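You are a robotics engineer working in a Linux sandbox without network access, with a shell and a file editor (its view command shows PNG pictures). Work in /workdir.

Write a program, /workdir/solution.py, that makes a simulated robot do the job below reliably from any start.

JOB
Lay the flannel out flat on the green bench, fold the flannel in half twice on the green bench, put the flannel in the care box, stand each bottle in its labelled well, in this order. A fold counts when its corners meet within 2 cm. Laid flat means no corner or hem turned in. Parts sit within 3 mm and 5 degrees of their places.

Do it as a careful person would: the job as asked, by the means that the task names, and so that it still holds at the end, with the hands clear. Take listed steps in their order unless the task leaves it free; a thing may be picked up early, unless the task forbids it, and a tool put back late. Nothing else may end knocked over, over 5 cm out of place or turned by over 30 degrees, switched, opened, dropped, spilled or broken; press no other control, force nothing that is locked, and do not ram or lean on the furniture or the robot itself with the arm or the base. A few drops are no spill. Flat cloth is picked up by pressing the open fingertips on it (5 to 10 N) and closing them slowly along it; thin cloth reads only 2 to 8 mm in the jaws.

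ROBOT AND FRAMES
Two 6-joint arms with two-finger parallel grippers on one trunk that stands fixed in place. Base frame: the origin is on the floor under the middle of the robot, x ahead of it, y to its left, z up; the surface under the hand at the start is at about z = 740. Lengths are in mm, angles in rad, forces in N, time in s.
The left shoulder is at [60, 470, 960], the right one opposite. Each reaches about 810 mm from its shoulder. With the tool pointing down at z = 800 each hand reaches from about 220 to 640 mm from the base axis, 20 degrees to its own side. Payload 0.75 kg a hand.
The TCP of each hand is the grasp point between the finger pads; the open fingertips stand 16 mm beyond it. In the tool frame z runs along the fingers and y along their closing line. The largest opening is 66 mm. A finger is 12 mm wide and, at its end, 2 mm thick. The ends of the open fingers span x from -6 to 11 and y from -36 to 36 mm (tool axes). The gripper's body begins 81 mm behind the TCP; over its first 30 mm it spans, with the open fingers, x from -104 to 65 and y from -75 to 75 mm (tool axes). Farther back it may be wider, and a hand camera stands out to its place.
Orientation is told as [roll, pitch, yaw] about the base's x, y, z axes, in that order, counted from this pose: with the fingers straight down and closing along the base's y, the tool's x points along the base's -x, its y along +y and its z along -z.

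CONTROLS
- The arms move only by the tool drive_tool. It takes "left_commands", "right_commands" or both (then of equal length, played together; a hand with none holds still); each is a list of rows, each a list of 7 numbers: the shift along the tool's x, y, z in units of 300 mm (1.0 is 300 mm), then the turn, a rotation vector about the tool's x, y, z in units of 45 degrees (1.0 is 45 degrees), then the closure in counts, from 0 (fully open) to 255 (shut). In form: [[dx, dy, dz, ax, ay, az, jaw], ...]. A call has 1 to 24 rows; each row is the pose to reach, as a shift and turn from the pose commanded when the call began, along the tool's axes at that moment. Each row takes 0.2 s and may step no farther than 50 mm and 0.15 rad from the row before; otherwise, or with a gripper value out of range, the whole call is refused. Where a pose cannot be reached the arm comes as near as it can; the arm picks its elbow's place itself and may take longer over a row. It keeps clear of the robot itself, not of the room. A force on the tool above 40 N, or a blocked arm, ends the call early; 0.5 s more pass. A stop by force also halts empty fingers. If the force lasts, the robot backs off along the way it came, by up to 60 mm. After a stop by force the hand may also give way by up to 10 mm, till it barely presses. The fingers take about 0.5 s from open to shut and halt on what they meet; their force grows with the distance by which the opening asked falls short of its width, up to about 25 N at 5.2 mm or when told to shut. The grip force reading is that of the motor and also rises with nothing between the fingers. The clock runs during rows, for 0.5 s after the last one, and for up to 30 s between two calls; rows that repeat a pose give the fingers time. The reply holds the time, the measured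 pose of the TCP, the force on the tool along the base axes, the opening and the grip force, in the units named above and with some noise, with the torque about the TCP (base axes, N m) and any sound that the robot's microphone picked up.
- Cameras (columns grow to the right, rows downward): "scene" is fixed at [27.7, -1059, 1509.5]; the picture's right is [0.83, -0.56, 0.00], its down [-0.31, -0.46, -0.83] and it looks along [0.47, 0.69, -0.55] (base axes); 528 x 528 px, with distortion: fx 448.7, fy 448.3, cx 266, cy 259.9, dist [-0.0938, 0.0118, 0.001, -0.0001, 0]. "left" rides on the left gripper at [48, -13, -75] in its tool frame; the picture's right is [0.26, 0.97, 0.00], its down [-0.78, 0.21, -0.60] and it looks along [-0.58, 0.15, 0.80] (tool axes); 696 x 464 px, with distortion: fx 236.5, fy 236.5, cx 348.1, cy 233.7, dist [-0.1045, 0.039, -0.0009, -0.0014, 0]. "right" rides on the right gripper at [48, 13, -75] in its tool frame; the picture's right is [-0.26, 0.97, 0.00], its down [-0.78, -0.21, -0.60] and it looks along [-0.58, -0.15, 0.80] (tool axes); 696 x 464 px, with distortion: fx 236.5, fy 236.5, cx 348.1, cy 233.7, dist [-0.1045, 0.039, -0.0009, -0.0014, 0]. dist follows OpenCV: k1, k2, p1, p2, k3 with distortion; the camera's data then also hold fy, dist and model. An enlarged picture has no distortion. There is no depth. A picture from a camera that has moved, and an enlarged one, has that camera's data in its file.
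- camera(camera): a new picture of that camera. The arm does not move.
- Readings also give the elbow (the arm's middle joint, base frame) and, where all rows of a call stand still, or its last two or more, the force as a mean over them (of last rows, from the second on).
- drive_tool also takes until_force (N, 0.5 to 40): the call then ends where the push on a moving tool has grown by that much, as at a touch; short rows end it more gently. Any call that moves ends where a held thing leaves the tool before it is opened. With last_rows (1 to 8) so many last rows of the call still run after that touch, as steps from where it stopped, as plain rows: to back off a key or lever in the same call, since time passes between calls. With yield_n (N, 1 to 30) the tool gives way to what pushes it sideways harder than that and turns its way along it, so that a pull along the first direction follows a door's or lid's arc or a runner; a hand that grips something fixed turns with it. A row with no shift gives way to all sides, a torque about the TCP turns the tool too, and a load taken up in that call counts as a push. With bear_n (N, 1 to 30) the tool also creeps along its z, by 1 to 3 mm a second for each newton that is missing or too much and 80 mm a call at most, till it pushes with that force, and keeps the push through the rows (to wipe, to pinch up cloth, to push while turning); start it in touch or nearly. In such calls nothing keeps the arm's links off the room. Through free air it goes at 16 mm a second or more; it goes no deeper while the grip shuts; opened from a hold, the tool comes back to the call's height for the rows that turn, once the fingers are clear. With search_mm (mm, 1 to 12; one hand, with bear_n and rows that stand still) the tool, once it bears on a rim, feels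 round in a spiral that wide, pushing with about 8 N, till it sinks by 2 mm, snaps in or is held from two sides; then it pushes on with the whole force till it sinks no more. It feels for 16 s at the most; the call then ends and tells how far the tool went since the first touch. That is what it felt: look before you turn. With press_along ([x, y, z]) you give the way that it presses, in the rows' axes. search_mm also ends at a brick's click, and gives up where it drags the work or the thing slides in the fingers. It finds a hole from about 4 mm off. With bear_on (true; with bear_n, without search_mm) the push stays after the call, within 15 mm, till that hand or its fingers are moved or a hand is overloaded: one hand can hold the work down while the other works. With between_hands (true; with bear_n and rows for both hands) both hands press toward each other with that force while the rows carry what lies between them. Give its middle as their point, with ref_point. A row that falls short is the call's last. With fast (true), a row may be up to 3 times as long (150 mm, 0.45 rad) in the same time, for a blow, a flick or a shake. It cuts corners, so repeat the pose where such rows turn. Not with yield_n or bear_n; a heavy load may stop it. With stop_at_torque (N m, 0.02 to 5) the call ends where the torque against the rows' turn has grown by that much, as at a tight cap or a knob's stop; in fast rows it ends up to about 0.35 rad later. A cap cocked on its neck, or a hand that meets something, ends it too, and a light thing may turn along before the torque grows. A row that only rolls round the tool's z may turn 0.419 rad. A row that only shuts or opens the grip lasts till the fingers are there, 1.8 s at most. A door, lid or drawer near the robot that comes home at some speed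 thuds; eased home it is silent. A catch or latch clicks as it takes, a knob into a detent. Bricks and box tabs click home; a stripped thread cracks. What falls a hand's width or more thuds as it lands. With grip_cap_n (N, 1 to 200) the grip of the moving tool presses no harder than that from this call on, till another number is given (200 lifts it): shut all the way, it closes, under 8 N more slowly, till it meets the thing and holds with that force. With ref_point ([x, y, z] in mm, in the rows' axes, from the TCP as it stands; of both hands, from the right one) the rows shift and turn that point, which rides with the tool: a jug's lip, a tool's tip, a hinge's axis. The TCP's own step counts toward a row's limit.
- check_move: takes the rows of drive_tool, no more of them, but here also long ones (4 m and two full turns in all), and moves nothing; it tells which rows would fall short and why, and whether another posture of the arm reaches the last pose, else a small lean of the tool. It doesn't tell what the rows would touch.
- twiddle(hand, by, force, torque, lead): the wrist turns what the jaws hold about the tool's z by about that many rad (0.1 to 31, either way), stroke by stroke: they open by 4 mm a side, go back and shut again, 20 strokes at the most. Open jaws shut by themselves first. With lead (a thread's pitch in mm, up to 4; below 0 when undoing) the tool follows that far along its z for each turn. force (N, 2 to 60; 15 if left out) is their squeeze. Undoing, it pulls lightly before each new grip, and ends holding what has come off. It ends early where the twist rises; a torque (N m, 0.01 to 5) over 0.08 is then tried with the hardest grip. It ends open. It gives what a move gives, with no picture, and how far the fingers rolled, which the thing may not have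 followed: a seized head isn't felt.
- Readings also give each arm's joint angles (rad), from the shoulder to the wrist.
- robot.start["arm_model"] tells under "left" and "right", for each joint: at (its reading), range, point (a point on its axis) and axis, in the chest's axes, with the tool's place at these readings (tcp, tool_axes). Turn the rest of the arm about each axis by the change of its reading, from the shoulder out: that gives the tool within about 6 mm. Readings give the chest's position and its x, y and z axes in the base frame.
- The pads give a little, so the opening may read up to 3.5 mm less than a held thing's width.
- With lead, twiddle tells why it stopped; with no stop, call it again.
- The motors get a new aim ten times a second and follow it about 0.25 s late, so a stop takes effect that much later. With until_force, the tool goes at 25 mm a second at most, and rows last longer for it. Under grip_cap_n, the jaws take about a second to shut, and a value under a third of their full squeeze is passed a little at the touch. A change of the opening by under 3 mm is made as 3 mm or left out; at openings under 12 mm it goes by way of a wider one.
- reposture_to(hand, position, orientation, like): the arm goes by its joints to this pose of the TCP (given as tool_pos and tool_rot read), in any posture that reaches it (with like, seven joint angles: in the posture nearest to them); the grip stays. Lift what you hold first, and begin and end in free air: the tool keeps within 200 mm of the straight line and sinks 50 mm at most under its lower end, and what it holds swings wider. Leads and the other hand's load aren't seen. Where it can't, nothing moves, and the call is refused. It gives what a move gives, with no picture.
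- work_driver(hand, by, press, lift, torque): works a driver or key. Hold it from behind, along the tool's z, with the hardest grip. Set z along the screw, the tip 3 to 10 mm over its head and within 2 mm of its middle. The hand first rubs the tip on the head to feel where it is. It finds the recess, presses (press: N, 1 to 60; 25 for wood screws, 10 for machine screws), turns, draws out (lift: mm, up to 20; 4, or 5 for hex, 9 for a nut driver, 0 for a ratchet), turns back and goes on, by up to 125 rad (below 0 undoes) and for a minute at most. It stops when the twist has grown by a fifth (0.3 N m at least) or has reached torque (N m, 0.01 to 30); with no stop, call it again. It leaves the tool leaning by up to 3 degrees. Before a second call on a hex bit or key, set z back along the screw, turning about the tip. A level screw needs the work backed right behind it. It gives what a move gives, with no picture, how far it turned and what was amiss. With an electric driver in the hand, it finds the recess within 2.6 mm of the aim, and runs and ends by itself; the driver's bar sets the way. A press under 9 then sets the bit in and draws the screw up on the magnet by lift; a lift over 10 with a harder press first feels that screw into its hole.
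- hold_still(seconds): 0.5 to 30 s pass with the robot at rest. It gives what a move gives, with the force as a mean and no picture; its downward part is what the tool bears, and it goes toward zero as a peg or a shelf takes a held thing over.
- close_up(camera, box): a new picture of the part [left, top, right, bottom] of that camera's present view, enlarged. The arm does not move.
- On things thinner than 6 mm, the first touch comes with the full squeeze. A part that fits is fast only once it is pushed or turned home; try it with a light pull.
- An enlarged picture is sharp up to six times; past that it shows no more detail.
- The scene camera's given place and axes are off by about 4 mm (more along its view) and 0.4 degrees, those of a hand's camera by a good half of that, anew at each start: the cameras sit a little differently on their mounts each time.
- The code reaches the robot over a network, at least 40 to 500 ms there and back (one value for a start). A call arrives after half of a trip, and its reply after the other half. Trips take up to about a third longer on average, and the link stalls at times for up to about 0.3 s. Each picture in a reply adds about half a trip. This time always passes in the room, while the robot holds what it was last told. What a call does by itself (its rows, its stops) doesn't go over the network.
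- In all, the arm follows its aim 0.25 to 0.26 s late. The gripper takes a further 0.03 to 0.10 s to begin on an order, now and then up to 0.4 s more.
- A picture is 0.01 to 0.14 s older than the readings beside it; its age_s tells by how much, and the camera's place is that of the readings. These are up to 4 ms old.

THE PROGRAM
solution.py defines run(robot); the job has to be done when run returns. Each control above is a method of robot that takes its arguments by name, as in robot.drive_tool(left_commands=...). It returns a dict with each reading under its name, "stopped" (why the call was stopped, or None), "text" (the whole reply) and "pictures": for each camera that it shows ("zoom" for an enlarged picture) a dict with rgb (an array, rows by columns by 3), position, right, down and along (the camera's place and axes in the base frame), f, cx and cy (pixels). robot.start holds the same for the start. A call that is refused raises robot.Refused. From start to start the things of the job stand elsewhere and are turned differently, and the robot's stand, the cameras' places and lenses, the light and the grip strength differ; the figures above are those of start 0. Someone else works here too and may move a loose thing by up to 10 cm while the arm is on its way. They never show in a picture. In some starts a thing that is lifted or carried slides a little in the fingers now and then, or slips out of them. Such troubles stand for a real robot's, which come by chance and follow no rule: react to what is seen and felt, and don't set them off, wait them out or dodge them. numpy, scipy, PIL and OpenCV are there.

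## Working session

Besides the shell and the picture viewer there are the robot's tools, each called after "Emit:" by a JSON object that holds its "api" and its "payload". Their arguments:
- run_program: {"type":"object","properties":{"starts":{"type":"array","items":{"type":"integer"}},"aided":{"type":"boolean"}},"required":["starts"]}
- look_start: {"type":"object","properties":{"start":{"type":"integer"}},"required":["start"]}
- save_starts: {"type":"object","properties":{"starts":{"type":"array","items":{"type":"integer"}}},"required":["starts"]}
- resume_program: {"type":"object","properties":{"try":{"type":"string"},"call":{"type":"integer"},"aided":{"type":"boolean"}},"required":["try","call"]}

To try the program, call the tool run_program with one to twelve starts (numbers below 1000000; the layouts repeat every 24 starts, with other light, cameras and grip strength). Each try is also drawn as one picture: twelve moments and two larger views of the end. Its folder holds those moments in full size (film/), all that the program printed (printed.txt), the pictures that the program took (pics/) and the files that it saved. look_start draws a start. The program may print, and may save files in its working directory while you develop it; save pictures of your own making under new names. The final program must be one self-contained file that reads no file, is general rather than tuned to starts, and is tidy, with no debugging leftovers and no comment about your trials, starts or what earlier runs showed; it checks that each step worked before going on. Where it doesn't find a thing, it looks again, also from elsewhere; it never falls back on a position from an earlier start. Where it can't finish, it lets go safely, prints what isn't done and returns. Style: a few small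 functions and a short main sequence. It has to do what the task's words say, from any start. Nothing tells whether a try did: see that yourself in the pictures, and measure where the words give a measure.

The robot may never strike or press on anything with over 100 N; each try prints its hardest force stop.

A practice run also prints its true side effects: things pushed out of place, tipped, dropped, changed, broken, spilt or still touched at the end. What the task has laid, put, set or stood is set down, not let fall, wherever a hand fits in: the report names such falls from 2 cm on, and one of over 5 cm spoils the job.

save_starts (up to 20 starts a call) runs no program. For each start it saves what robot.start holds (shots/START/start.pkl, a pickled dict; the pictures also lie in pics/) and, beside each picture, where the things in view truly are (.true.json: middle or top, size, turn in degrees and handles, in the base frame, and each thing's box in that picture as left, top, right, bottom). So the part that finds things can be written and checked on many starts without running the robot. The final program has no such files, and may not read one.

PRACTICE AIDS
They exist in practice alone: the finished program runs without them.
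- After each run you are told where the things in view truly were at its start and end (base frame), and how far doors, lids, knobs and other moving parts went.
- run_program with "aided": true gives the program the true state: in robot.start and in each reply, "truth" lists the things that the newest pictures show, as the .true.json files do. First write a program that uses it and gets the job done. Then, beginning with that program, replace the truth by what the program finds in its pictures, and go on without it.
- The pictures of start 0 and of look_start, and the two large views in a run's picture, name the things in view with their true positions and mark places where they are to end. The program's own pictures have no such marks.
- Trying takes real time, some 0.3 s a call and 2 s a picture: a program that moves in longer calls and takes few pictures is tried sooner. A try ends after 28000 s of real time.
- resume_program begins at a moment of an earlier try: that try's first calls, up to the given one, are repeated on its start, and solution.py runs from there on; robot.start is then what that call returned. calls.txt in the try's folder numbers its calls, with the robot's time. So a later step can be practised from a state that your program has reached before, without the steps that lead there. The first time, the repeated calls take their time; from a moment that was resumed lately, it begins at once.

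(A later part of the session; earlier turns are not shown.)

```bash
cd /workdir && cat src/cloth.py
```

```text
# ---------------------------------------------------------------- seeing the flannel

class Sheet:
    """The flannel's shape on the bench, or in the box, as several views show it together."""
    CELL = 1.5

    def __init__(self, rig, views, earlier=None, height=1, boxed=False):
        self.views, self.points = views, grid(rig.bench, BENCH_HALF - 3, self.CELL, height)
        self.room = off_box(rig.box, self.points)
        pictures = [view.from_above(self.points) for view in views]
        green = np.any([is_green(rgb) for rgb in pictures], 0)
        shown = np.any([is_orange(rgb, view.gain) for rgb, view in zip(pictures, views)], 0)
        orange = (shown if earlier is None else shown | earlier.mask) & ~green & (self.room < 30 if boxed else self.room > 14)
        orange = cv2.morphologyEx(orange.astype(np.uint8), cv2.MORPH_CLOSE, np.ones((3, 3)))
        orange = cv2.morphologyEx(orange, cv2.MORPH_OPEN, np.ones((3, 3)))
        contours = cv2.findContours(orange, cv2.RETR_EXTERNAL, cv2.CHAIN_APPROX_NONE)[0]
        contour = max(contours, key=cv2.contourArea, default=np.zeros((1, 1, 2), int))
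        filled = cv2.drawContours(np.zeros_like(orange), [contour], 0, 1, -1)
        self.mask, self.body = filled > 0, self.points[cv2.morphologyEx(filled, cv2.MORPH_OPEN, np.ones((11, 11))) > 0]
        if len(self.body) * self.CELL ** 2 < 2500:
            raise Trouble("the flannel is not to be seen")
        self.area = self.mask.sum() * self.CELL ** 2
        self.inside = self.points[self.mask]
        self.raised = self.points[shown & ~self.mask]  # what stands above the bench shows beside its own place
        self.middle = self.inside.mean(0)
        cells = contour[:, 0, 1], contour[:, 0, 0]
        self.outline = self.points[cells]
        self.clear = cv2.dilate(green.astype(np.uint8), np.ones((9, 9)))[cells] > 0

    def angles(self, cells):
        """The inner angle at each point of the outline, between the points so many cells to either side."""
        before, after = (np.roll(self.outline, k, 0) - self.outline for k in (cells, -cells))
        return np.arctan2(np.cross(after, before)[:, 2], (before * after).sum(1)) % math.tau

    def bulk(self, point):
        """How much the cloth near a point stands up from the bench (0 to 1)."""
        return (norm(self.raised - point) < 40).sum() * self.CELL ** 2 / (math.pi * 40 ** 2)

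    def tips(self):
        """Points that stand out: for each its place, the way out and how much it looks like a corner (0 to 1)."""
        angles = np.array([self.angles(cells) for cells in (10, 20, 32)])
        sharp = angles[1]
        peaks = (sharp < 2.5) & np.all([sharp <= np.roll(sharp, k) for k in range(-14, 15)], 0)
        outward = unit(2 * self.outline - np.roll(self.outline, 20, 0) - np.roll(self.outline, -20, 0))
        square = np.exp(-(((angles - 1.64) / 0.33) ** 2).mean(0)) * self.clear
        return [(self.outline[k], outward[k], square[k] * (0.5 + 0.5 * math.exp(-self.bulk(self.outline[k]) / 0.08)))
                for k in np.flatnonzero(peaks & self.clear)]

    def same_tip(self, point, outward):
        """The tip that another look showed at about this place."""
        near = self.outline[norm(self.outline - point) < 45]
        if len(near) == 0:
            raise Trouble("the flannel is no longer where it was")
        return near[(near @ outward).argmax()]

    def grip_near(self, point, yaw, gap, margin):
        """The place nearest to a point at which both open fingertips stand on the cloth, clear of the box."""
        depth = cv2.distanceTransform(self.mask.astype(np.uint8), cv2.DIST_L2, 5) * self.CELL
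        places = self.inside[norm(self.inside - point) < 90]
        ends = [a * toward(yaw) + b * toward(yaw + math.pi / 2) for a in (-5, 5) for b in (-gap / 2, 0, gap / 2)]
        cells = np.round((places[:, None] + ends - self.points[0, 0])[..., :2] / self.CELL).astype(int)
        cells = np.clip(cells, 0, np.array(depth.shape) - 1)
        short = np.maximum(margin - depth[cells[..., 0], cells[..., 1]], 0).sum(1)
        cramped = np.maximum(32 - self.room[cells[..., 0], cells[..., 1]], 0).max(1)
        return places[(norm(places - point) + 4 * short + 3 * cramped).argmin()]

    def corners(self):
        """Where the four straight sides of the outline meet: near right, far right, far left, near left."""
        corners = np.c_[cv2.boxPoints(cv2.minAreaRect(self.body[:, :2].astype(np.float32))), [TOP] * 4]
        corners = np.array(sorted(corners, key=lambda corner: bearing(corner - self.middle)))
        for window in (25, 12, 8):
            lines = []
            for a, b in zip(corners, np.roll(corners, -1, 0)):
                along = (self.outline - a) @ unit(b - a) / norm(b - a)
                off = (self.outline - a) @ np.cross(UP, unit(b - a))
                side = self.outline[(along > 0.08) & (along < 0.92) & (np.abs(off) < window)]
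                side = side if len(side) >= 10 else np.array([a, b])
                lines.append(cv2.fitLine(side[:, :2].astype(np.float32), cv2.DIST_HUBER, 0, 0.01, 0.01).ravel())
            corners = np.array([at_height(p[2:] + p[:2] * np.linalg.lstsq(np.c_[p[:2], -q[:2]], q[2:] - p[2:])[0][0], 0)
                                for p, q in zip(lines[-1:] + lines, lines)])
        return corners

    def ends(self):
        """The cloth's outermost points toward those corners."""
        return self.outline[(self.outline @ unit(self.corners() - self.middle).T).argmax(0)]

    def missing(self, corners):
        """How far each of these corners lies from the cloth."""
        return norm(self.outline[:, None] - corners).min(0)


def sides(corners):
    return norm(np.roll(corners, -1, 0) - corners)


def lane(rig, half=CLOTH / 2):
    """The y along which the flannel, reaching so far to either side, is worked: between the arms and clear of the box."""
    return max(0.0, on_box(rig.box, BOX_CORNERS)[:, 1].max() + 40 + max(half, CLOTH / 2))


def near_edge(rig):
    return rig.bench[0] - BENCH_HALF[0]


def watching(hand, point):
    """A pose well above the bench from which the hand's camera sees around this point."""
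    way = (point - SHOULDER[hand]) * [1, 1, 0]
    reach = np.clip(norm(way) - 290, 240, 330)
    tilt = np.clip(math.atan2(norm(way) - reach, 330) - 0.25, -0.1, 0.65)
    return at_height(SHOULDER[hand] + reach * unit(way), 330), facing(bearing(way), tilt)


def views_of(rig, point, hands=HANDS):
    """Pictures of a place by the scene camera and by these empty hands."""
    rise(rig, hands)
    for hand in hands:
        rig.unwind(hand)
        rig.gap[hand] = OPEN
    rig.move({hand: [watching(hand, point)] for hand in hands})
    return [rig.look(hand) for hand in hands] + [rig.look_at(point, 330)]


def survey(rig, point):
    """The flannel, looked for at this place first and then all over the bench."""
    for place in (point, at_height(rig.bench + [-150, 300], 0), at_height(rig.bench - [150, 200], 0)):
        views = views_of(rig, place)
        try:
            sheet = Sheet(rig, views)
        except Trouble:
            continue
        return sheet if norm(sheet.middle - place) < 130 else Sheet(rig, views_of(rig, sheet.middle))
    raise Trouble("the flannel is not to be seen")


# ---------------------------------------------------------------- handling the flannel

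def rise(rig, hands, height=130):
    low = {hand: rig.pose(hand) for hand in hands if rig.tip(hand)[2] < TOP + height - 20}
    if low:
        rig.move({hand: [leaned(hand, tip + (TOP + height - tip[2]) * unit(UP - 0.5 * axes[:, 2]), axes)]
                  for hand, (tip, axes) in low.items()})


def holds(rig, hand):
    return rig.gap[hand] == 0 and 0.6 < rig.opening(hand) < 15


def pinch(rig, poses, gap, follow=STILL):
    """Presses the open fingertips on the cloth and closes them along it, the hands following one finger."""
    stand(rig, poses, gap)
    gaps = [gap] * 10 + [*np.linspace(gap, 0, 12)] + [0.0] * 2
    if rig.bear({hand: [(follow * (gap - g) / 2, STILL, g) for g in gaps] for hand in poses}, 6):
        rig.drive({hand: [(STILL, STILL, 0.0)] * 3 for hand in poses}, may_stop=True)
    return all(holds(rig, hand) for hand in poses)


def release(rig, hands, gap=30.0):
    rig.drive({hand: [(STILL, STILL, g) for g in np.linspace(4, gap, 5)] for hand in hands}, may_stop=True)


def let_go(rig, hands):
    release(rig, hands)
    rise(rig, hands)


def iron(rig, ways, wait=10):
    """Presses the shut fingertips on the cloth and opens them, the hands following the finger that goes this way."""
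    gaps = [0.0] * wait + [*np.linspace(4, 60, 14)]
    lines = {hand: level(rig.pose(hand)[1][:, 1]) for hand in ways}
    rig.bear({hand: [(lines[hand] * (lines[hand] @ way) * gap / 2, STILL, gap) for gap in gaps]
              for hand, way in ways.items()}, 4)
    if min(rig.opening(hand) for hand in ways) < 25:
        release(rig, ways)
    rise(rig, ways)


def take(rig, sheet, hand, point, outward, inset, axes):
    """Pinches the cloth by one of its tips, or this far off it, after a close look."""
    for gap, margin in ((38, 4), (52, 7)):
        rig.gap[hand] = OPEN
        rig.move({hand: [(at_height(point + inset - 25 * outward, 0) + 120 * unit(UP - axes[:, 2]), axes)]})
        sheet = Sheet(rig, [rig.look(hand)], sheet)
        point = sheet.same_tip(point, outward)
        yaw = bearing(np.cross(axes[:, 1], UP))
        place = sheet.grip_near(point + inset, yaw, gap, margin)
        axes = min((facing(yaw, tilt_of(axes) + more) for more in np.arange(0, 0.3, 0.03)),
                   key=lambda option: overreach(hand, place, option))
        if pinch(rig, {hand: (place, axes)}, gap, 0.8 * axes[:, 1] * (unit(place - point) @ axes[:, 1])):
            return
        let_go(rig, [hand])
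    raise Trouble("the fingers do not get hold of the flannel")


def pinch_poses(hand, point, yaw):
    """Ways to stand both fingertips on the bench at a point, each with how poor it is; yaw is the one wished for."""
    options = []
    for twist in (0, 0.4, -0.4, 0.8, -0.8, 1.2, -1.2, 1.57, -1.57):
        tilts = [tilt for tilt in np.arange(0, 0.85, 0.05) if reaches(hand, at_height(point, -5), facing(yaw + twist, tilt))]
        if abs(yaw + twist - bearing(point - SHOULDER[hand])) < 2.0:
            for tilt in {*tilts[:1], *[tilt for tilt in tilts if tilt > 0.44][:1]}:
                pose = point, facing(yaw + twist, tilt)
                options.append((14 * abs(twist) + 15 * tilt + 100 * max(tilt - 0.6, 0), balls(hand, *pose), pose[1]))
    return options


def grips(hand, point, outward, yaw, inset=STILL):
    """The like for pinching a tip, each with what take() needs."""
    return [(cost, cover, (point, outward, inset, axes))
            for cost, cover, axes in pinch_poses(hand, point + inset - 25 * outward, yaw)]


def best_grips(lefts, rights):
    """The least poor of these ways for both hands, and how poor it is."""
    best = np.inf, None
    for a in sorted(lefts, key=lambda way: way[0]):
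        for b in rights:
            if a[0] + b[0] < best[0] and (room := room_between(a[1], b[1])) > 20:
                best = min(best, (a[0] + b[0] + 2 * max(45 - room, 0), {"left": a[2], "right": b[2]}),
                           key=lambda option: option[0])
    return best


def choose_pair(sheet, laid):
    """Two tips, most likely neighbouring corners and not the two that were just laid, with the way to take each."""
    best, tips = (-2.0, None), sheet.tips()
    for left in tips:
        for right in tips:
            apart, yaw = norm(left[0] - right[0]), bearing(np.cross(left[0] - right[0], UP))
            if 170 < apart < (350 if sheet.area > 55000 else 450) and abs(yaw) < 1.9:
                cost, pair = best_grips(grips("left", *left[:2], yaw), grips("right", *right[:2], yaw))
                score = 1.5 * (left[2] + right[2]) - abs(apart - CLOTH) / 90 - (cost + 10 * abs(yaw)) / 70
                score -= 1.5 * (len(laid) > 0 and norm(laid - [left[0], right[0]]).max() < 60)
                best = max(best, (score, pair), key=lambda option: option[0])
    return best[1]


def hem_pair(sheet, far, inset):
    """The ways to take the near or the far hem, this far from its corners."""
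    corners = sheet.corners()[[2, 1] if far else [3, 0]]
    along, ways = unit(corners[0] - corners[1]), []
    for hand, corner in zip(HANDS, corners):
        outward, shift = unit(corner - sheet.middle), -SIDE[hand] * inset * along
        tip = sheet.same_tip(corner, outward)
        ways.append(grips(hand, tip, outward, bearing(np.cross(along, UP)), shift + corner - tip if inset else STILL))
    return best_grips(*ways)[1]


def trail(rig, hand):
    """Lets the flannel hang from one hand and draws it out on the bench toward the other arm."""
    end = vec(max(410, near_edge(rig) + 140), -SIDE[hand] * 45, 0)
    way = SIDE[hand] * LEFT * (1 if hand == "left" else 0.4)
    tip = rig.tip(hand)
    track = [at_height((tip + end + 200 * way) / 2, max(tip[2] - TOP, 200)), at_height(end + 420 * way, 410)]
    rig.move({hand: [reaching(hand, point) for point in track]}, 32, ease=5)
    track = [at_height(end + along * way, height) for along, height in ((370, 360), (190, 180), (0, 18))]
    rig.move({hand: [reaching(hand, point) for point in track]}, 32, ease=5)
    iron(rig, {hand: STILL})


def take_one(rig, sheet, hands, merit):
    """Takes the tip of the greatest merit with one of these hands and returns that hand."""
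    options = [(merit(*tip) - cost + 30 * (hand == "left"), hand, grip) for tip in sheet.tips() for hand in hands
               for cost, _, grip in grips(hand, *tip[:2], bearing(tip[0] - SHOULDER[hand]))]
    if not options:
        raise Trouble("the flannel is out of reach")
    _, hand, grip = max(options, key=lambda option: option[0])
    take(rig, sheet, hand, *grip)
    return hand


def fetch(rig, sheet, stuck):
    """With one hand, draws the flannel to where both reach it or, if it is there, trails it out by its likeliest corner."""
    shift = vec(max(400, near_edge(rig) + 120), 110, sheet.middle[2]) - sheet.middle
    if stuck or norm(shift) < 60 or sheet.area > 45000:
        return trail(rig, take_one(rig, sheet, HANDS, lambda tip, _, square: 30 * square + 0.3 * norm(tip - sheet.middle)))
    hand = take_one(rig, sheet, HANDS, lambda tip, *_: (tip - sheet.middle) @ unit(shift))
    start = rig.tip(hand)
    end = start + shift + 20 * unit(shift)
    rig.move({hand: [reaching(hand, at_height(*place)) for place in ((start, 26), (end, 26), (end, 18))]}, 20, ease=5)
    iron(rig, {hand: 0.6 * unit(shift)})


def draw_near(rig, sheet):
    """Pulls the flannel's right side nearer, as far as the bench allows, till its far corner is in reach; returns its shape."""
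    far, near = (sheet.outline[(sheet.outline @ vec(x, -0.7, 0)).argmax()] for x in (1, -1))
    pull = min(1.3 * (norm((far - SHOULDER["right"])[:2]) - 625), near[0] - near_edge(rig) - 12, near[0] - NEAR + 25)
    if pull < 25:
        return sheet
    stand(rig, {"right": reaching("right", sheet.grip_near(near + vec(70, 30, 0), 0, 10, 15))}, 0.0)
    rig.bear({"right": [(-(pull + 5) * share * AHEAD, STILL, 0.0) for share in [0] * 9 + [*np.linspace(0, 1, 15)]]}, 4)
    return survey(rig, sheet.middle)


def span(rig):
    return norm(rig.tip("left") - rig.tip("right"))


def holding(middle, half, twists, lean=0.3):
    """Poses with the hands to either side of middle, each twisted as it took the cloth, and room between them."""
    yaw = bearing(np.cross(half, UP))
    while True:
        poses = {hand: leaned(hand, middle + SIDE[hand] * half,
                              turn(-SIDE[hand] * lean * toward(yaw)) @ facing(yaw + twists[hand])) for hand in HANDS}
        lean += 0.1
        if room_between(*(balls(hand, *poses[hand]) for hand in HANDS)) > 30 or lean > 0.9:
            return poses


def squared(poses):
    """The like poses in which each hand's two fingertips are level, if the arms have room for them."""
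    level_poses = {}
    for hand, (tip, axes) in poses.items():
        options = pinch_poses(hand, tip, bearing(np.cross(axes[:, 1], UP)))
        level_poses[hand] = tip, min(options, key=lambda option: option[0])[2] if options else axes
    return level_poses if room_between(*(balls(hand, *level_poses[hand]) for hand in HANDS)) > 15 else poses


def carry(rig, stations, step=30.0):
    rig.move({hand: [poses[hand] for poses in stations] for hand in HANDS}, step, ease=5)


def stretch(rig, poses):
    """Moves the hands apart till the cloth between them holds them back."""
    for step in range(18):
        before = span(rig)
        rig.move({hand: [(rig.tip(hand) + SIDE[hand] * 7 * LEFT, poses[hand][1])] for hand in HANDS})
        if step > 1 and span(rig) - before < 10.5:
            break


def land(rig, back):
    """Sets the held corners down sliding back and inward, which brings them under the outer fingers, and irons them out."""
    slides = {hand: 16 * back - 14 * SIDE[hand] * LEFT for hand in HANDS}
    rig.move({hand: [(at_height(rig.tip(hand) + slides[hand], 6), rig.pose(hand)[1])] for hand in HANDS}, 6, may_stop=True)
    rig.bear({hand: [(-share * slides[hand], STILL, 0.0) for share in np.linspace(-0.5, 1, 13).clip(0)] for hand in HANDS}, 4)
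    iron(rig, {hand: 0.6 * SIDE[hand] * LEFT for hand in HANDS}, 1)


def lay(rig, sheet, turn_over):
    """Lifts the flannel between the hands, pulls it taut and draws it out on the bench; returns where they let go."""
    left, right = rig.tip("left"), rig.tip("right")
    middle, half = (left + right) / 2, (left - right) * [0.5, 0.5, 0]
    ahead = level(np.cross(half, UP))
    twists = {hand: turn_between(facing(bearing(ahead)), facing(bearing(-rig.pose(hand)[1][:, 0])))[2] for hand in HANDS}
    high, width = vec(470, lane(rig), TOP + 335), norm(half) - 13
    carry(rig, [holding(at_height(middle, 60), half, twists, 0.1),
                holding(at_height((middle + high) / 2, 240), width * level(level(half) + LEFT), twists),
                holding(high, width * LEFT, twists)])
    stretch(rig, holding(high, width * LEFT, twists))
    half, near = (span(rig) / 2 - 2) * LEFT, max(NEAR, near_edge(rig) + 38)
    outward = span(rig) > CLOTH or ((middle - sheet.middle) @ ahead > 0) != turn_over
    start, end = (230, max(595, near + 268)) if outward else (near + 375, near)

    def station(share, height, lean=0.3):
        return holding(vec(start + share * (end - start), lane(rig, half[1] + 5), TOP + height), half, twists, lean)

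    carry(rig, [station(0, 320)], 25)
    carry(rig, [station(0.2, 275), station(0.62, 125, 0.2), station(0.88, 50, 0.1), squared(station(1, 20, 0))], 28)
    laid = np.array([rig.tip(hand) for hand in HANDS])
    if turn_over:
        let_go(rig, HANDS)
    else:
        land(rig, unit((start - end) * AHEAD))
    return laid


def put_down(rig):
    """After a mishap: brings whatever the hands still hold down to the bench and lets go."""
    for _ in range(3):
        holders = [hand for hand in HANDS if holds(rig, hand)]
        try:
            if len(holders) == 1 and rig.tip(holders[0])[2] > TOP + 100:
                rig.grip({*HANDS} - {*holders}, OPEN)
                park(rig, {*HANDS} - {*holders})
                trail(rig, holders[0])
            elif holders:
                shift = AHEAD * (near_edge(rig) + 170 - rig.tip(holders[0])[0]) * (rig.tip(holders[0])[2] > TOP + 100)
                rig.move({hand: [leaned(hand, tip, rig.pose(hand)[1])
                                 for tip in (rig.tip(hand) + shift, at_height(rig.tip(hand) + shift, 25))]
                          for hand in holders}, 30)
            return let_go(rig, HANDS)
        except Trouble:
            continue


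def stand(rig, poses, gap, height=13):
    """Brings the fingertips to just above these points of the bench."""
    rig.gap.update({hand: gap for hand in poses})
    low = {hand: (at_height(point, height + 11 * math.sin(tilt_of(axes))) - 2 * level(point - SHOULDER[hand]), axes)
           for hand, (point, axes) in poses.items()}  # pressing spreads an arm a little
    rig.move({hand: [(tip + 60 * UP, axes), (tip + 8 * UP, axes)] for hand, (tip, axes) in low.items()})
    rig.settle(low, 2.0, 0.015)


def sweep(rig, corner, way):
    """Pins the cloth with one fingertip while the other, held a little higher, strokes a corner outward."""
    options = [(cost + 100 * abs(axes[:, 0] @ way), hand, axes) for hand in HANDS for side in (-1, 1)
               for cost, _, axes in pinch_poses(hand, corner - 25 * way, bearing(side * np.cross(UP, way)))
               if abs(axes[:, 1] @ way) > 0.9]
    if options:
        _, hand, axes = min(options, key=lambda option: option[0])
        way, heel = unit(axes[:, 1] * (axes[:, 1] @ way)), 8 * math.sin(tilt_of(axes)) * level(axes[:, 2])
        stand(rig, {hand: (corner - 66 * way + heel, turn(0.05 * np.cross(way, UP)) @ axes)}, 0.0)
        rows = [(STILL, STILL, 0.0)] * 7 + [(way * lead, STILL, 0.0) for lead in (4, 7)]
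        rig.bear({hand: rows + [(way * (7 + gap / 2), STILL, gap) for gap in [*np.linspace(4, OPEN, 13), OPEN, OPEN]]}, 4)
        rise(rig, [hand])
        rig.move({hand: [watching(hand, corner)]})


def flaws(sheet):
    """The numbers of the corners that are turned in or stand up."""
    corners = sheet.corners()
    bulks = np.array([sheet.bulk(point) for point in corners])
    return {*np.flatnonzero((sheet.missing(corners) > 11.5) | (bulks > 0.25))}


def shortfalls(sheet):
    """How much each side lacks of its length, from end to end."""
    lengths = sides(sheet.ends())
    return min((np.tile(size, 2) - lengths for size in (SIZE, SIZE[::-1])), key=norm)


def shake_out(rig, sheet, pair, turn_over=False):
    """Lays the flannel by this pair of grips and returns where the hands let go."""
    for hand in HANDS:
        take(rig, sheet, hand, *pair[hand])
    return lay(rig, sheet, turn_over)


def smooth(rig, sheet, numbers=range(4)):
    """Strokes these corners outward, if they are turned in, or along a side that they leave too short."""
    corners, short, bad = sheet.corners(), shortfalls(sheet), flaws(sheet)
    lags = corners - sheet.outline[norm(sheet.outline[:, None] - corners).argmin(0)]
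    for k in numbers:
        ways = unit(corners[k] - corners[[k - 1, k - 3]])
        if k in bad and (ways @ lags[k]).min() > 0.4 * norm(lags[k]):
            sweep(rig, corners[k], unit(ways.sum(0)))
            continue
        for way, across, side, other in zip(ways, ways[::-1], (k - 1, k), (k - 1, k - 3)):
            if short[side] > 11 and (lags[k] + lags[other]) @ way > -2:
                sweep(rig, corners[k] - 10 * across, way)


def turn_out(rig, sheet, pair, far):
    """Turns the flannel over by the near or the far hem, strokes out the other hem's corners and lays it by those."""
    laid = shake_out(rig, sheet, pair, turn_over=True)
    sheet = survey(rig, vec(450, lane(rig), TOP))
    if sheet.area < 68000:
        return laid
    if bad := flaws(sheet) & HEMS[far]:
        smooth(rig, sheet, bad)
        sheet = survey(rig, sheet.middle)
    pair = hem_pair(sheet, far, 0)
    return shake_out(rig, sheet, pair) if pair else laid


def lay_again(rig, sheet, held_far, thorough):
    """Lays a nearly flat flannel anew: by the hem with the better corners, else the shorter one, or by way of its other face."""
    missing, short = sheet.missing(sheet.corners()), shortfalls(sheet)
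    if flaws(sheet):
        far = missing[[1, 2]].max() < missing[[0, 3]].max()
    else:
        far = held_far if thorough else short[1] > short[3]
    sheet = draw_near(rig, sheet) if far else sheet
    if thorough and (pair := hem_pair(sheet, far, 40)):
        return turn_out(rig, sheet, pair, far)
    if pair := hem_pair(sheet, far, 0) or hem_pair(sheet, not far, 0) or choose_pair(sheet, []):
        return shake_out(rig, sheet, pair)
    raise Trouble("the flannel is out of reach")


def is_flat(sheet, smoothed):
    """Whether no corner or hem is turned in; a soft wave that smoothing has left may shorten one side a little more."""
    wavy = smoothed and sheet.missing(sheet.corners()).max() < 8
    return not flaws(sheet) and (np.sort(shortfalls(sheet))[-2:] < [14, 19 if wavy else 14]).all()


def flatten(rig):
    """Shakes the flannel out and smooths it till it lies flat, and returns its shape."""
    place, areas, laid, held_far, relays, smoothed = vec(450, lane(rig) + 120, TOP), [], [], False, 0, []
    for _ in range(ROUNDS):
        sheet = survey(rig, place)
        place, short, missing = vec(450, lane(rig), TOP), shortfalls(sheet).max(), sheet.missing(sheet.corners()).max()
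        if is_flat(sheet, smoothed):
            return sheet
        try:
            if short < 40 and missing < 40 and len(smoothed) < 2 and all(short + missing < before - 6 for before in smoothed):
                smoothed.append(short + missing)
                smooth(rig, sheet)
                continue
            stubborn, areas, smoothed = smoothed and missing > 14, [*areas, sheet.area], []
            if sheet.area > 80000 and missing < 45 and relays < 4:
                areas, relays = [], relays + 1
                laid = lay_again(rig, sheet, held_far, stubborn or relays % 2 == 0)
            else:
                stuck = relays >= 4 or len(areas) > 3 and max(areas[-3:]) < 1.05 * areas[-4]
                sheet = draw_near(rig, sheet) if sheet.area > 58000 and not (stuck or held_far) else sheet
                if stuck or not (pair := choose_pair(sheet, laid)):
                    areas, laid, relays = [], [], 0
                    fetch(rig, sheet, stuck)
                    continue
                laid = shake_out(rig, sheet, pair)
            held_far = laid[0, 0] > 450
        except Trouble:
            put_down(rig)
    raise Trouble("the flannel does not come to lie flat")
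```

```bash
cd /workdir && cat src/fold.py src/main.py dev/w3.py f.sh b.sh x.sh
```

```text
# ---------------------------------------------------------------- folding the flannel and putting it away

def edgewise(lean, nod=0.3, yaw=0.0):
    """Tool axes with one finger above the other: the fingers lean by lean toward the left and by nod ahead."""
    return turn(UP * yaw) @ turn(AHEAD * lean) @ facing(0, nod)


def upward(axes):
    """The way from the lower fingertip to the upper one."""
    return axes[:, 1] * np.sign(axes[2, 1])


def by_lower(point, height, axes, gap):
    """The pose that has the lower fingertip at this height above a point."""
    return at_height(point, height) + gap / 2 * upward(axes), axes


def clamp(rig, hand, least, share=0.3):
    """Shuts the fingers on layers at least this thick, the hand sinking by a share of their travel."""
    gap, way = rig.gap[hand], upward(rig.pose(hand)[1])
    rig.drive({hand: [(-share * (gap - g) * way, STILL, g) for g in [*np.linspace(gap, 0, 12), 0.0, 0.0]]}, may_stop=True)
    if rig.opening(hand) < least:
        raise Trouble("the fingers have missed a layer of the flannel")


def side_grip(sheet, close, hand):
    """The pose for pinching this hand's side hem halfway between its ends, placed by a close look."""
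    corners, hem = close.corners(), slice(2, 4) if hand == "left" else slice(2)
    inward = SIDE[hand] * level(corners[:2].mean(0) - corners[2:].mean(0))
    ahead = SIDE[hand] * np.cross(UP, inward)
    shift = (sheet.ends() - sheet.corners())[hem].mean(0) @ ahead + 2.5 - 1.5 * SIDE[hand]
    return corners[hem].mean(0) + shift * ahead + 14 * inward, facing(bearing(inward), 0.5)


def first_fold(rig, sheet, length):
    """Lifts the flannel by the middles of its side hems and lays it down doubled; the hands keep hold of the fold."""
    rough = {hand: side_grip(sheet, sheet, hand) for hand in HANDS}
    rig.move({hand: [(at_height(point, 130) + SIDE[hand] * 50 * LEFT, axes)] for hand, (point, axes) in rough.items()})
    poses = {hand: side_grip(sheet, Sheet(rig, [rig.look(hand)], sheet), hand) for hand in HANDS}
    if max(norm(poses[hand][0] - rough[hand][0]) for hand in HANDS) > 16:
        raise Trouble("the flannel is no longer where it was")
    if not pinch(rig, poses, 44):
        raise Trouble("the fingers do not get hold of the side hems")
    across = poses["left"][0] - poses["right"][0]
    middle, half, hang = (rig.tip("left") + rig.tip("right")) / 2, norm(across) / 2 + 1.5, length / 2 - 19
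    end = vec(max(325, near_edge(rig) + 35), max(lane(rig), 30), 0)

    def station(point, height, lean=0.0, way=LEFT):
        return {hand: leaned(hand, at_height(point + SIDE[hand] * half * way, height),
                             turn(-lean * LEFT) @ facing(bearing(-SIDE[hand] * way), 0.5)) for hand in HANDS}

    carry(rig, [station(middle, 40, 0, level(across)), station(middle, hang + 50, 0, level(across)),
                station(end + 215 * AHEAD, hang + 45, 0.3)], 22)
    rig.settle(station(end + 215 * AHEAD, hang + 20, 0.3), 2, 0.1)
    rig.play([station(end + x * AHEAD, hang + z, 0.3) for x, z in ((145, 6), (60, -45), (45, -60), (45, -60))], fast=True)
    carry(rig, [station(end, 22)], 18)


def take_end(rig):
    """The right hand holds the fold up, while the left one slides from it along the strip's end and takes both layers."""
    end = at_height(rig.tip("left"), 0)
    release(rig, ["right"], 36)
    rise(rig, ["right"], 90)

    def pinching(x, y, height):
        return end + vec(x, y, height), facing(-math.pi / 2, 0.7)

    def astride(x, y, height):
        return leaned("right", end + vec(x, y, height), facing(math.pi / 2, 0.7))

    def at_hem(x, y, height, swing=0.8, lean=-1.1):
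        return end + vec(x, y, height), turn(swing * LEFT) @ edgewise(lean, 0.4)

    rig.gap["right"] = 50
    rig.move({"left": [pinching(8, -4, 55)]}, 12)
    rig.move({"right": [astride(6, -100, 110)]})
    rig.move({"right": [astride(6, -50, 44)], "left": [pinching(8, -4, 55)]}, 15)
    rig.settle({"right": astride(6, -50, 44), "left": pinching(8, -4, 55)}, 3, 0.05)
    clamp(rig, "right", 1.0, 0.0)
    release(rig, ["left"], 36)
    rig.move({"left": [pinching(8, 56, 105)]}, 20)
    rig.gap["left"] = OPEN
    rig.move({"left": [at_hem(20, 100, 75)]})
    rig.move({"right": [astride(20, -50, 70)], "left": [at_hem(20, 60, 55)]}, 12)
    rig.settle({"right": astride(20, -50, 70), "left": at_hem(20, 50, 55)}, 3, 0.05)
    rig.move({"left": [at_hem(20, -18, 55)]}, 12)
    rig.move({"left": [at_hem(45, -22, 44, 0.6), at_hem(ALONG, -23, 43, 0.35)]}, 10, may_stop=True)
    clamp(rig, "left", 1.0)
    rig.move({"left": [at_hem(ALONG - 2, -15, 32, 0, -0.95)], "right": [astride(-4, -50, 34)]}, 10)
    release(rig, ["right"], 36)
    rig.move({"right": [astride(-4, -90, 100)]})


def second_fold(rig, width):
    """Draws the strip out straight and turns the end that the left hand holds over onto the other end."""
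    start = vec(rig.tip("left")[0] + 8, 335, TOP)
    rig.move({"right": [watching("right", start - 200 * LEFT)]})
    rig.move({"left": [(start + 32 * UP, edgewise(-0.9))]}, 20, ease=5)
    corners = Sheet(rig, views_of(rig, start - 170 * LEFT, ["right"])).corners()
    way, start = level(corners[:2].mean(0) - corners[2:].mean(0)), rig.tip("left")
    travel = 2 * (corners[:2].mean(0) - start) @ way - width - 1

    def pose(along, height, lean):
        return leaned("left", at_height(start + along * way, height), edgewise(lean, yaw=bearing(way) + math.pi / 2))

    rig.move({"left": [pose(14, 58, -0.4), pose(47, 72, 0.15), pose(89, 68, 0.45), pose(124, 66, 0.5),
                       pose(travel - 70, 66, 0.5), pose(travel - 5, 45, 0.5)]}, 14, ease=3)
    rig.settle({"left": pose(travel, 24, 0.5)}, 2, 0.1)
    release(rig, ["left"], 26)
    rig.move({"left": [pose(travel + 35, 45, 0.45), pose(travel + 35, 120, 0.4)]}, 12)


def from_overhead(rig, hand, point, boxed=False):
    """The folded flannel at about this place, as this hand's camera shows it between the open fingers."""
    rise(rig, HANDS)
    rig.gap[hand] = OPEN
    rig.move({hand: [(at_height(point - vec(40, SIDE[hand] * 43, 0), 300), facing(0))],
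              OTHER[hand]: [parked(rig, OTHER[hand])]})
    whole = rig.look(hand)
    pixels = np.clip(whole.project(grid(point, 140, 280).reshape(-1, 3)), 0, whole.rgb.shape[1::-1])
    return Sheet(rig, [rig.look(hand, [*pixels.min(0), *pixels.max(0)])], height=9 if boxed else 5, boxed=boxed)


def unevenness(stack, size):
    """How much the stack is larger than a quarter of the flannel, lacks of its corners and shows of hems inside them."""
    corners = stack.corners()
    points = grid(stack.middle, 100, 1, 10)
    shade = np.log(cv2.GaussianBlur(stack.views[-1].from_above(points)[..., :2].sum(-1), (0, 0), 1) + 20)
    depth = np.min([(points - a) @ np.cross(UP, unit(b - a)) for a, b in zip(corners, np.roll(corners, -1, 0))], 0)
    hems = (np.hypot(*np.gradient(shade))[depth > 24] > 0.045).sum()
    return vec((sides(corners) - np.tile(size, 2) / 2).max(), stack.missing(corners).max(), hems)


def check_folds(stack, size):
    if (unevenness(stack, size) > [14, 20, 150]).any():
        raise Trouble("the corners of the folded flannel do not meet")


def fold(rig, sheet, size):
    """Folds the flat flannel in half twice and returns the shape of the stack."""
    first_fold(rig, sheet, size[0])
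    take_end(rig)
    second_fold(rig, size[1])
    stack = from_overhead(rig, "left", rig.tip("left") + 85 * LEFT)
    check_folds(stack, size)
    return stack


def press(rig, hand, point, axes):
    """Stands the open fingertips on the stack."""
    stand(rig, {hand: (point, axes)}, OPEN, 19)
    rig.bear({hand: [(STILL, STILL, OPEN)] * 10}, 4)


def turn_round(rig, stack):
    """Turns the stack on the bench, so that its last fold faces the box."""
    corners = stack.corners()
    yaw = bearing(stack.middle - SHOULDER["left"]) + math.pi / 2
    angle = math.pi + bearing(corners[1] + corners[2] - corners[0] - corners[3])
    press(rig, "left", corners.mean(0), facing(yaw))
    tip = rig.tip("left")
    for shares in np.arange(1, 33).reshape(2, 16) / 32:
        rig.play([{"left": (tip + 40 * share * AHEAD, facing(yaw - angle * share))} for share in shares],
                 may_stop=True, bear_n=4, press_along=[0, 0, 1])
    rise(rig, ["left"])


def take_fold(rig, stack):
    """The left hand puckers the stack's fold into an arch, and the right one reaches under it and takes all layers."""
    corners = stack.corners()
    edge, inward = corners[:2].mean(0), np.cross(UP, level(corners[1] - corners[0]))
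    yaw = bearing(inward) - math.pi / 2
    axes, rig.gap["right"] = edgewise(0.95, 0, yaw), 50
    rig.move({"right": [by_lower(edge - 60 * inward, 120, axes, 50), by_lower(edge - 25 * inward, 25, axes, 50)]})
    rig.settle({"right": by_lower(edge - 20 * inward, 8, axes, 50)})
    press(rig, "left", edge + 32 * inward, facing(bearing(-inward), 0.6))
    rig.bear({"left": [(STILL, STILL, gap) for gap in (62, 58, 54, 50, 46, 46, 46)]}, 5)
    rig.bear({"right": [(STILL, STILL, 50)] * 10}, 2)
    rig.bear({"right": [(along * inward, STILL, 50) for along in np.linspace(2, 42, 20)]}, 2)
    clamp(rig, "right", 2.5)
    rig.gap["left"] = OPEN
    rig.move({"left": [(at_height(edge + 120 * inward, 120), rig.pose("left")[1]), watching("left", on_box(rig.box, STILL))]})
    rig.move({"right": [(at_height(rig.tip("right") - 30 * inward, 32), edgewise(0.78, 0, yaw))]}, 22, ease=3)


def put_in_box(rig):
    """Draws the stack that the right hand holds over the box's wall and lays it down inside."""
    def pose(y, height, lean):
        return leaned("right", on_box(rig.box, vec(0, y, height)), edgewise(lean, 0, rig.box[2]))

    rig.move({"right": [pose(200, 45, 0.75), pose(150, 64, 0.85)]}, 22, ease=5)
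    rig.move({"right": [pose(70, 62, 0.95), pose(10, 55, 0.9), pose(-27, 45, 0.85), pose(-47, 24, 0.8)]}, 14, ease=5)
    release(rig, ["right"], 28)
    rig.move({"right": [pose(-84, 58, 0.8), pose(-94, 130, 0.4)]}, 12)


def take_out(rig):
    """Draws the flannel out of the box onto the bench, if it is in there."""
    try:
        stack = from_overhead(rig, "right", on_box(rig.box, STILL), boxed=True)
    except Trouble:
        return
    inner = stack.inside[off_box(rig.box, stack.inside) < -50]
    if len(inner) > 500 and pinch(rig, {"right": reaching("right", inner.mean(0))}, 44):
        rise(rig, ["right"], 260)
        trail(rig, "right")
    rise(rig, ["right"])


def put_away(rig):
    """Lays the flannel flat, folds it and puts it in the box; after a mishap, it begins again."""
    for attempt in range(ATTEMPTS):
        try:
            if attempt:
                find_box(rig)
                take_out(rig)
            clear_lane(rig)
            sheet = flatten(rig)
            size = sides(sheet.corners()).reshape(2, 2).mean(0)
            stack = fold(rig, sheet, size)
            turn_round(rig, stack)
            find_box(rig)
            take_fold(rig, from_overhead(rig, "left", stack.middle + 40 * AHEAD))
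            put_in_box(rig)
            return check_folds(from_overhead(rig, "right", on_box(rig.box, STILL), boxed=True), size)
        except Trouble as trouble:
            reason = trouble
            put_down(rig)
    raise Trouble(f"the flannel does not lie neatly folded in the box ({reason})")


# ---------------------------------------------------------------- the job

def get_bearings(rig):
    """Finds the bench, the box and the arms' errors, with the hands elsewhere at each new look."""
    for choice in range(3):
        try:
            park(rig, choice=choice)
            find_bench(rig)
            for hand in HANDS:
                calibrate(rig, hand)
            return
        except Trouble as trouble:
            reason = trouble
    raise Trouble(reason)


def run(robot):
    rig = Rig(robot)
    try:
        get_bearings(rig)
    except Trouble as trouble:
        return print("Nothing is done:", trouble)
    for step in (put_away, place_bottles, park):
        try:
            step(rig)
        except Trouble as trouble:
            print("Not done:", trouble)
LIMIT=1650
class Abort(Exception): pass
def _lim(*a,**k):
    if time.time()-SPY.t0>LIMIT: raise Abort()
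wrap('survey',None,_lim)
def _cl(rig,h,*a):
    if a==(2.5,): v=rig.look(h); u=v.project(rig.tip(h)).astype(int); dump(v.rgb[max(u[1]-170,0):u[1]+130,max(u[0]-200,0):u[0]+200],'in')
wrap('clamp',None,_cl)
def _oc(r,rig,stack):
    p=at_height(stack.corners().mean(0)+vec(40-72,72,0),4); way=level(p-SHOULDER['left']); rig.gap['left']=OPEN
    rig.move({'left':[(at_height(p-55*way,75),facing(bearing(way),0.1))]}); w=rig.look('left')
    px=np.clip(w.project(grid(p,50,100,4).reshape(-1,3)),0,w.rgb.shape[1::-1]); v=rig.look('left',[*px.min(0),*px.max(0)])
    dump(v,'corner'); keep('corner',[v],rig.bench,p); say('corner',meet())
wrap('turn_round',_oc)
def run(robot):
    rig=begin(robot); get_bearings(rig)
    try: put_away(rig); say('AWAY',meet())
    except (Trouble,Abort): pass
    try: place_bottles(rig); say('BOTTLES')
    except Trouble: pass
    park(rig); snap(rig,'end',on_box(rig.box,vec(0,-20,30)),190)
#!/bin/bash
# the final program
cd /workdir; cat src/core.py src/cloth.py src/bottles.py src/fold.py src/main.py > solution.py; python3 -m py_compile solution.py
#!/bin/bash
cd /workdir; cat src/core.py $(for f in "${@:1:$#-1}"; do echo src/$f.py; done) src/dbg.py dev/${@: -1}.py > solution.py; python3 -m py_compile solution.py
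#!/bin/bash
# ./x.sh gN first-batch-number
cd /workdir; (cat dev/gl.py dev/$1.py; python3 dev/cal.py ${2:-067}) > dev/x.py; ./b.sh $(cat dev/parts) x
```

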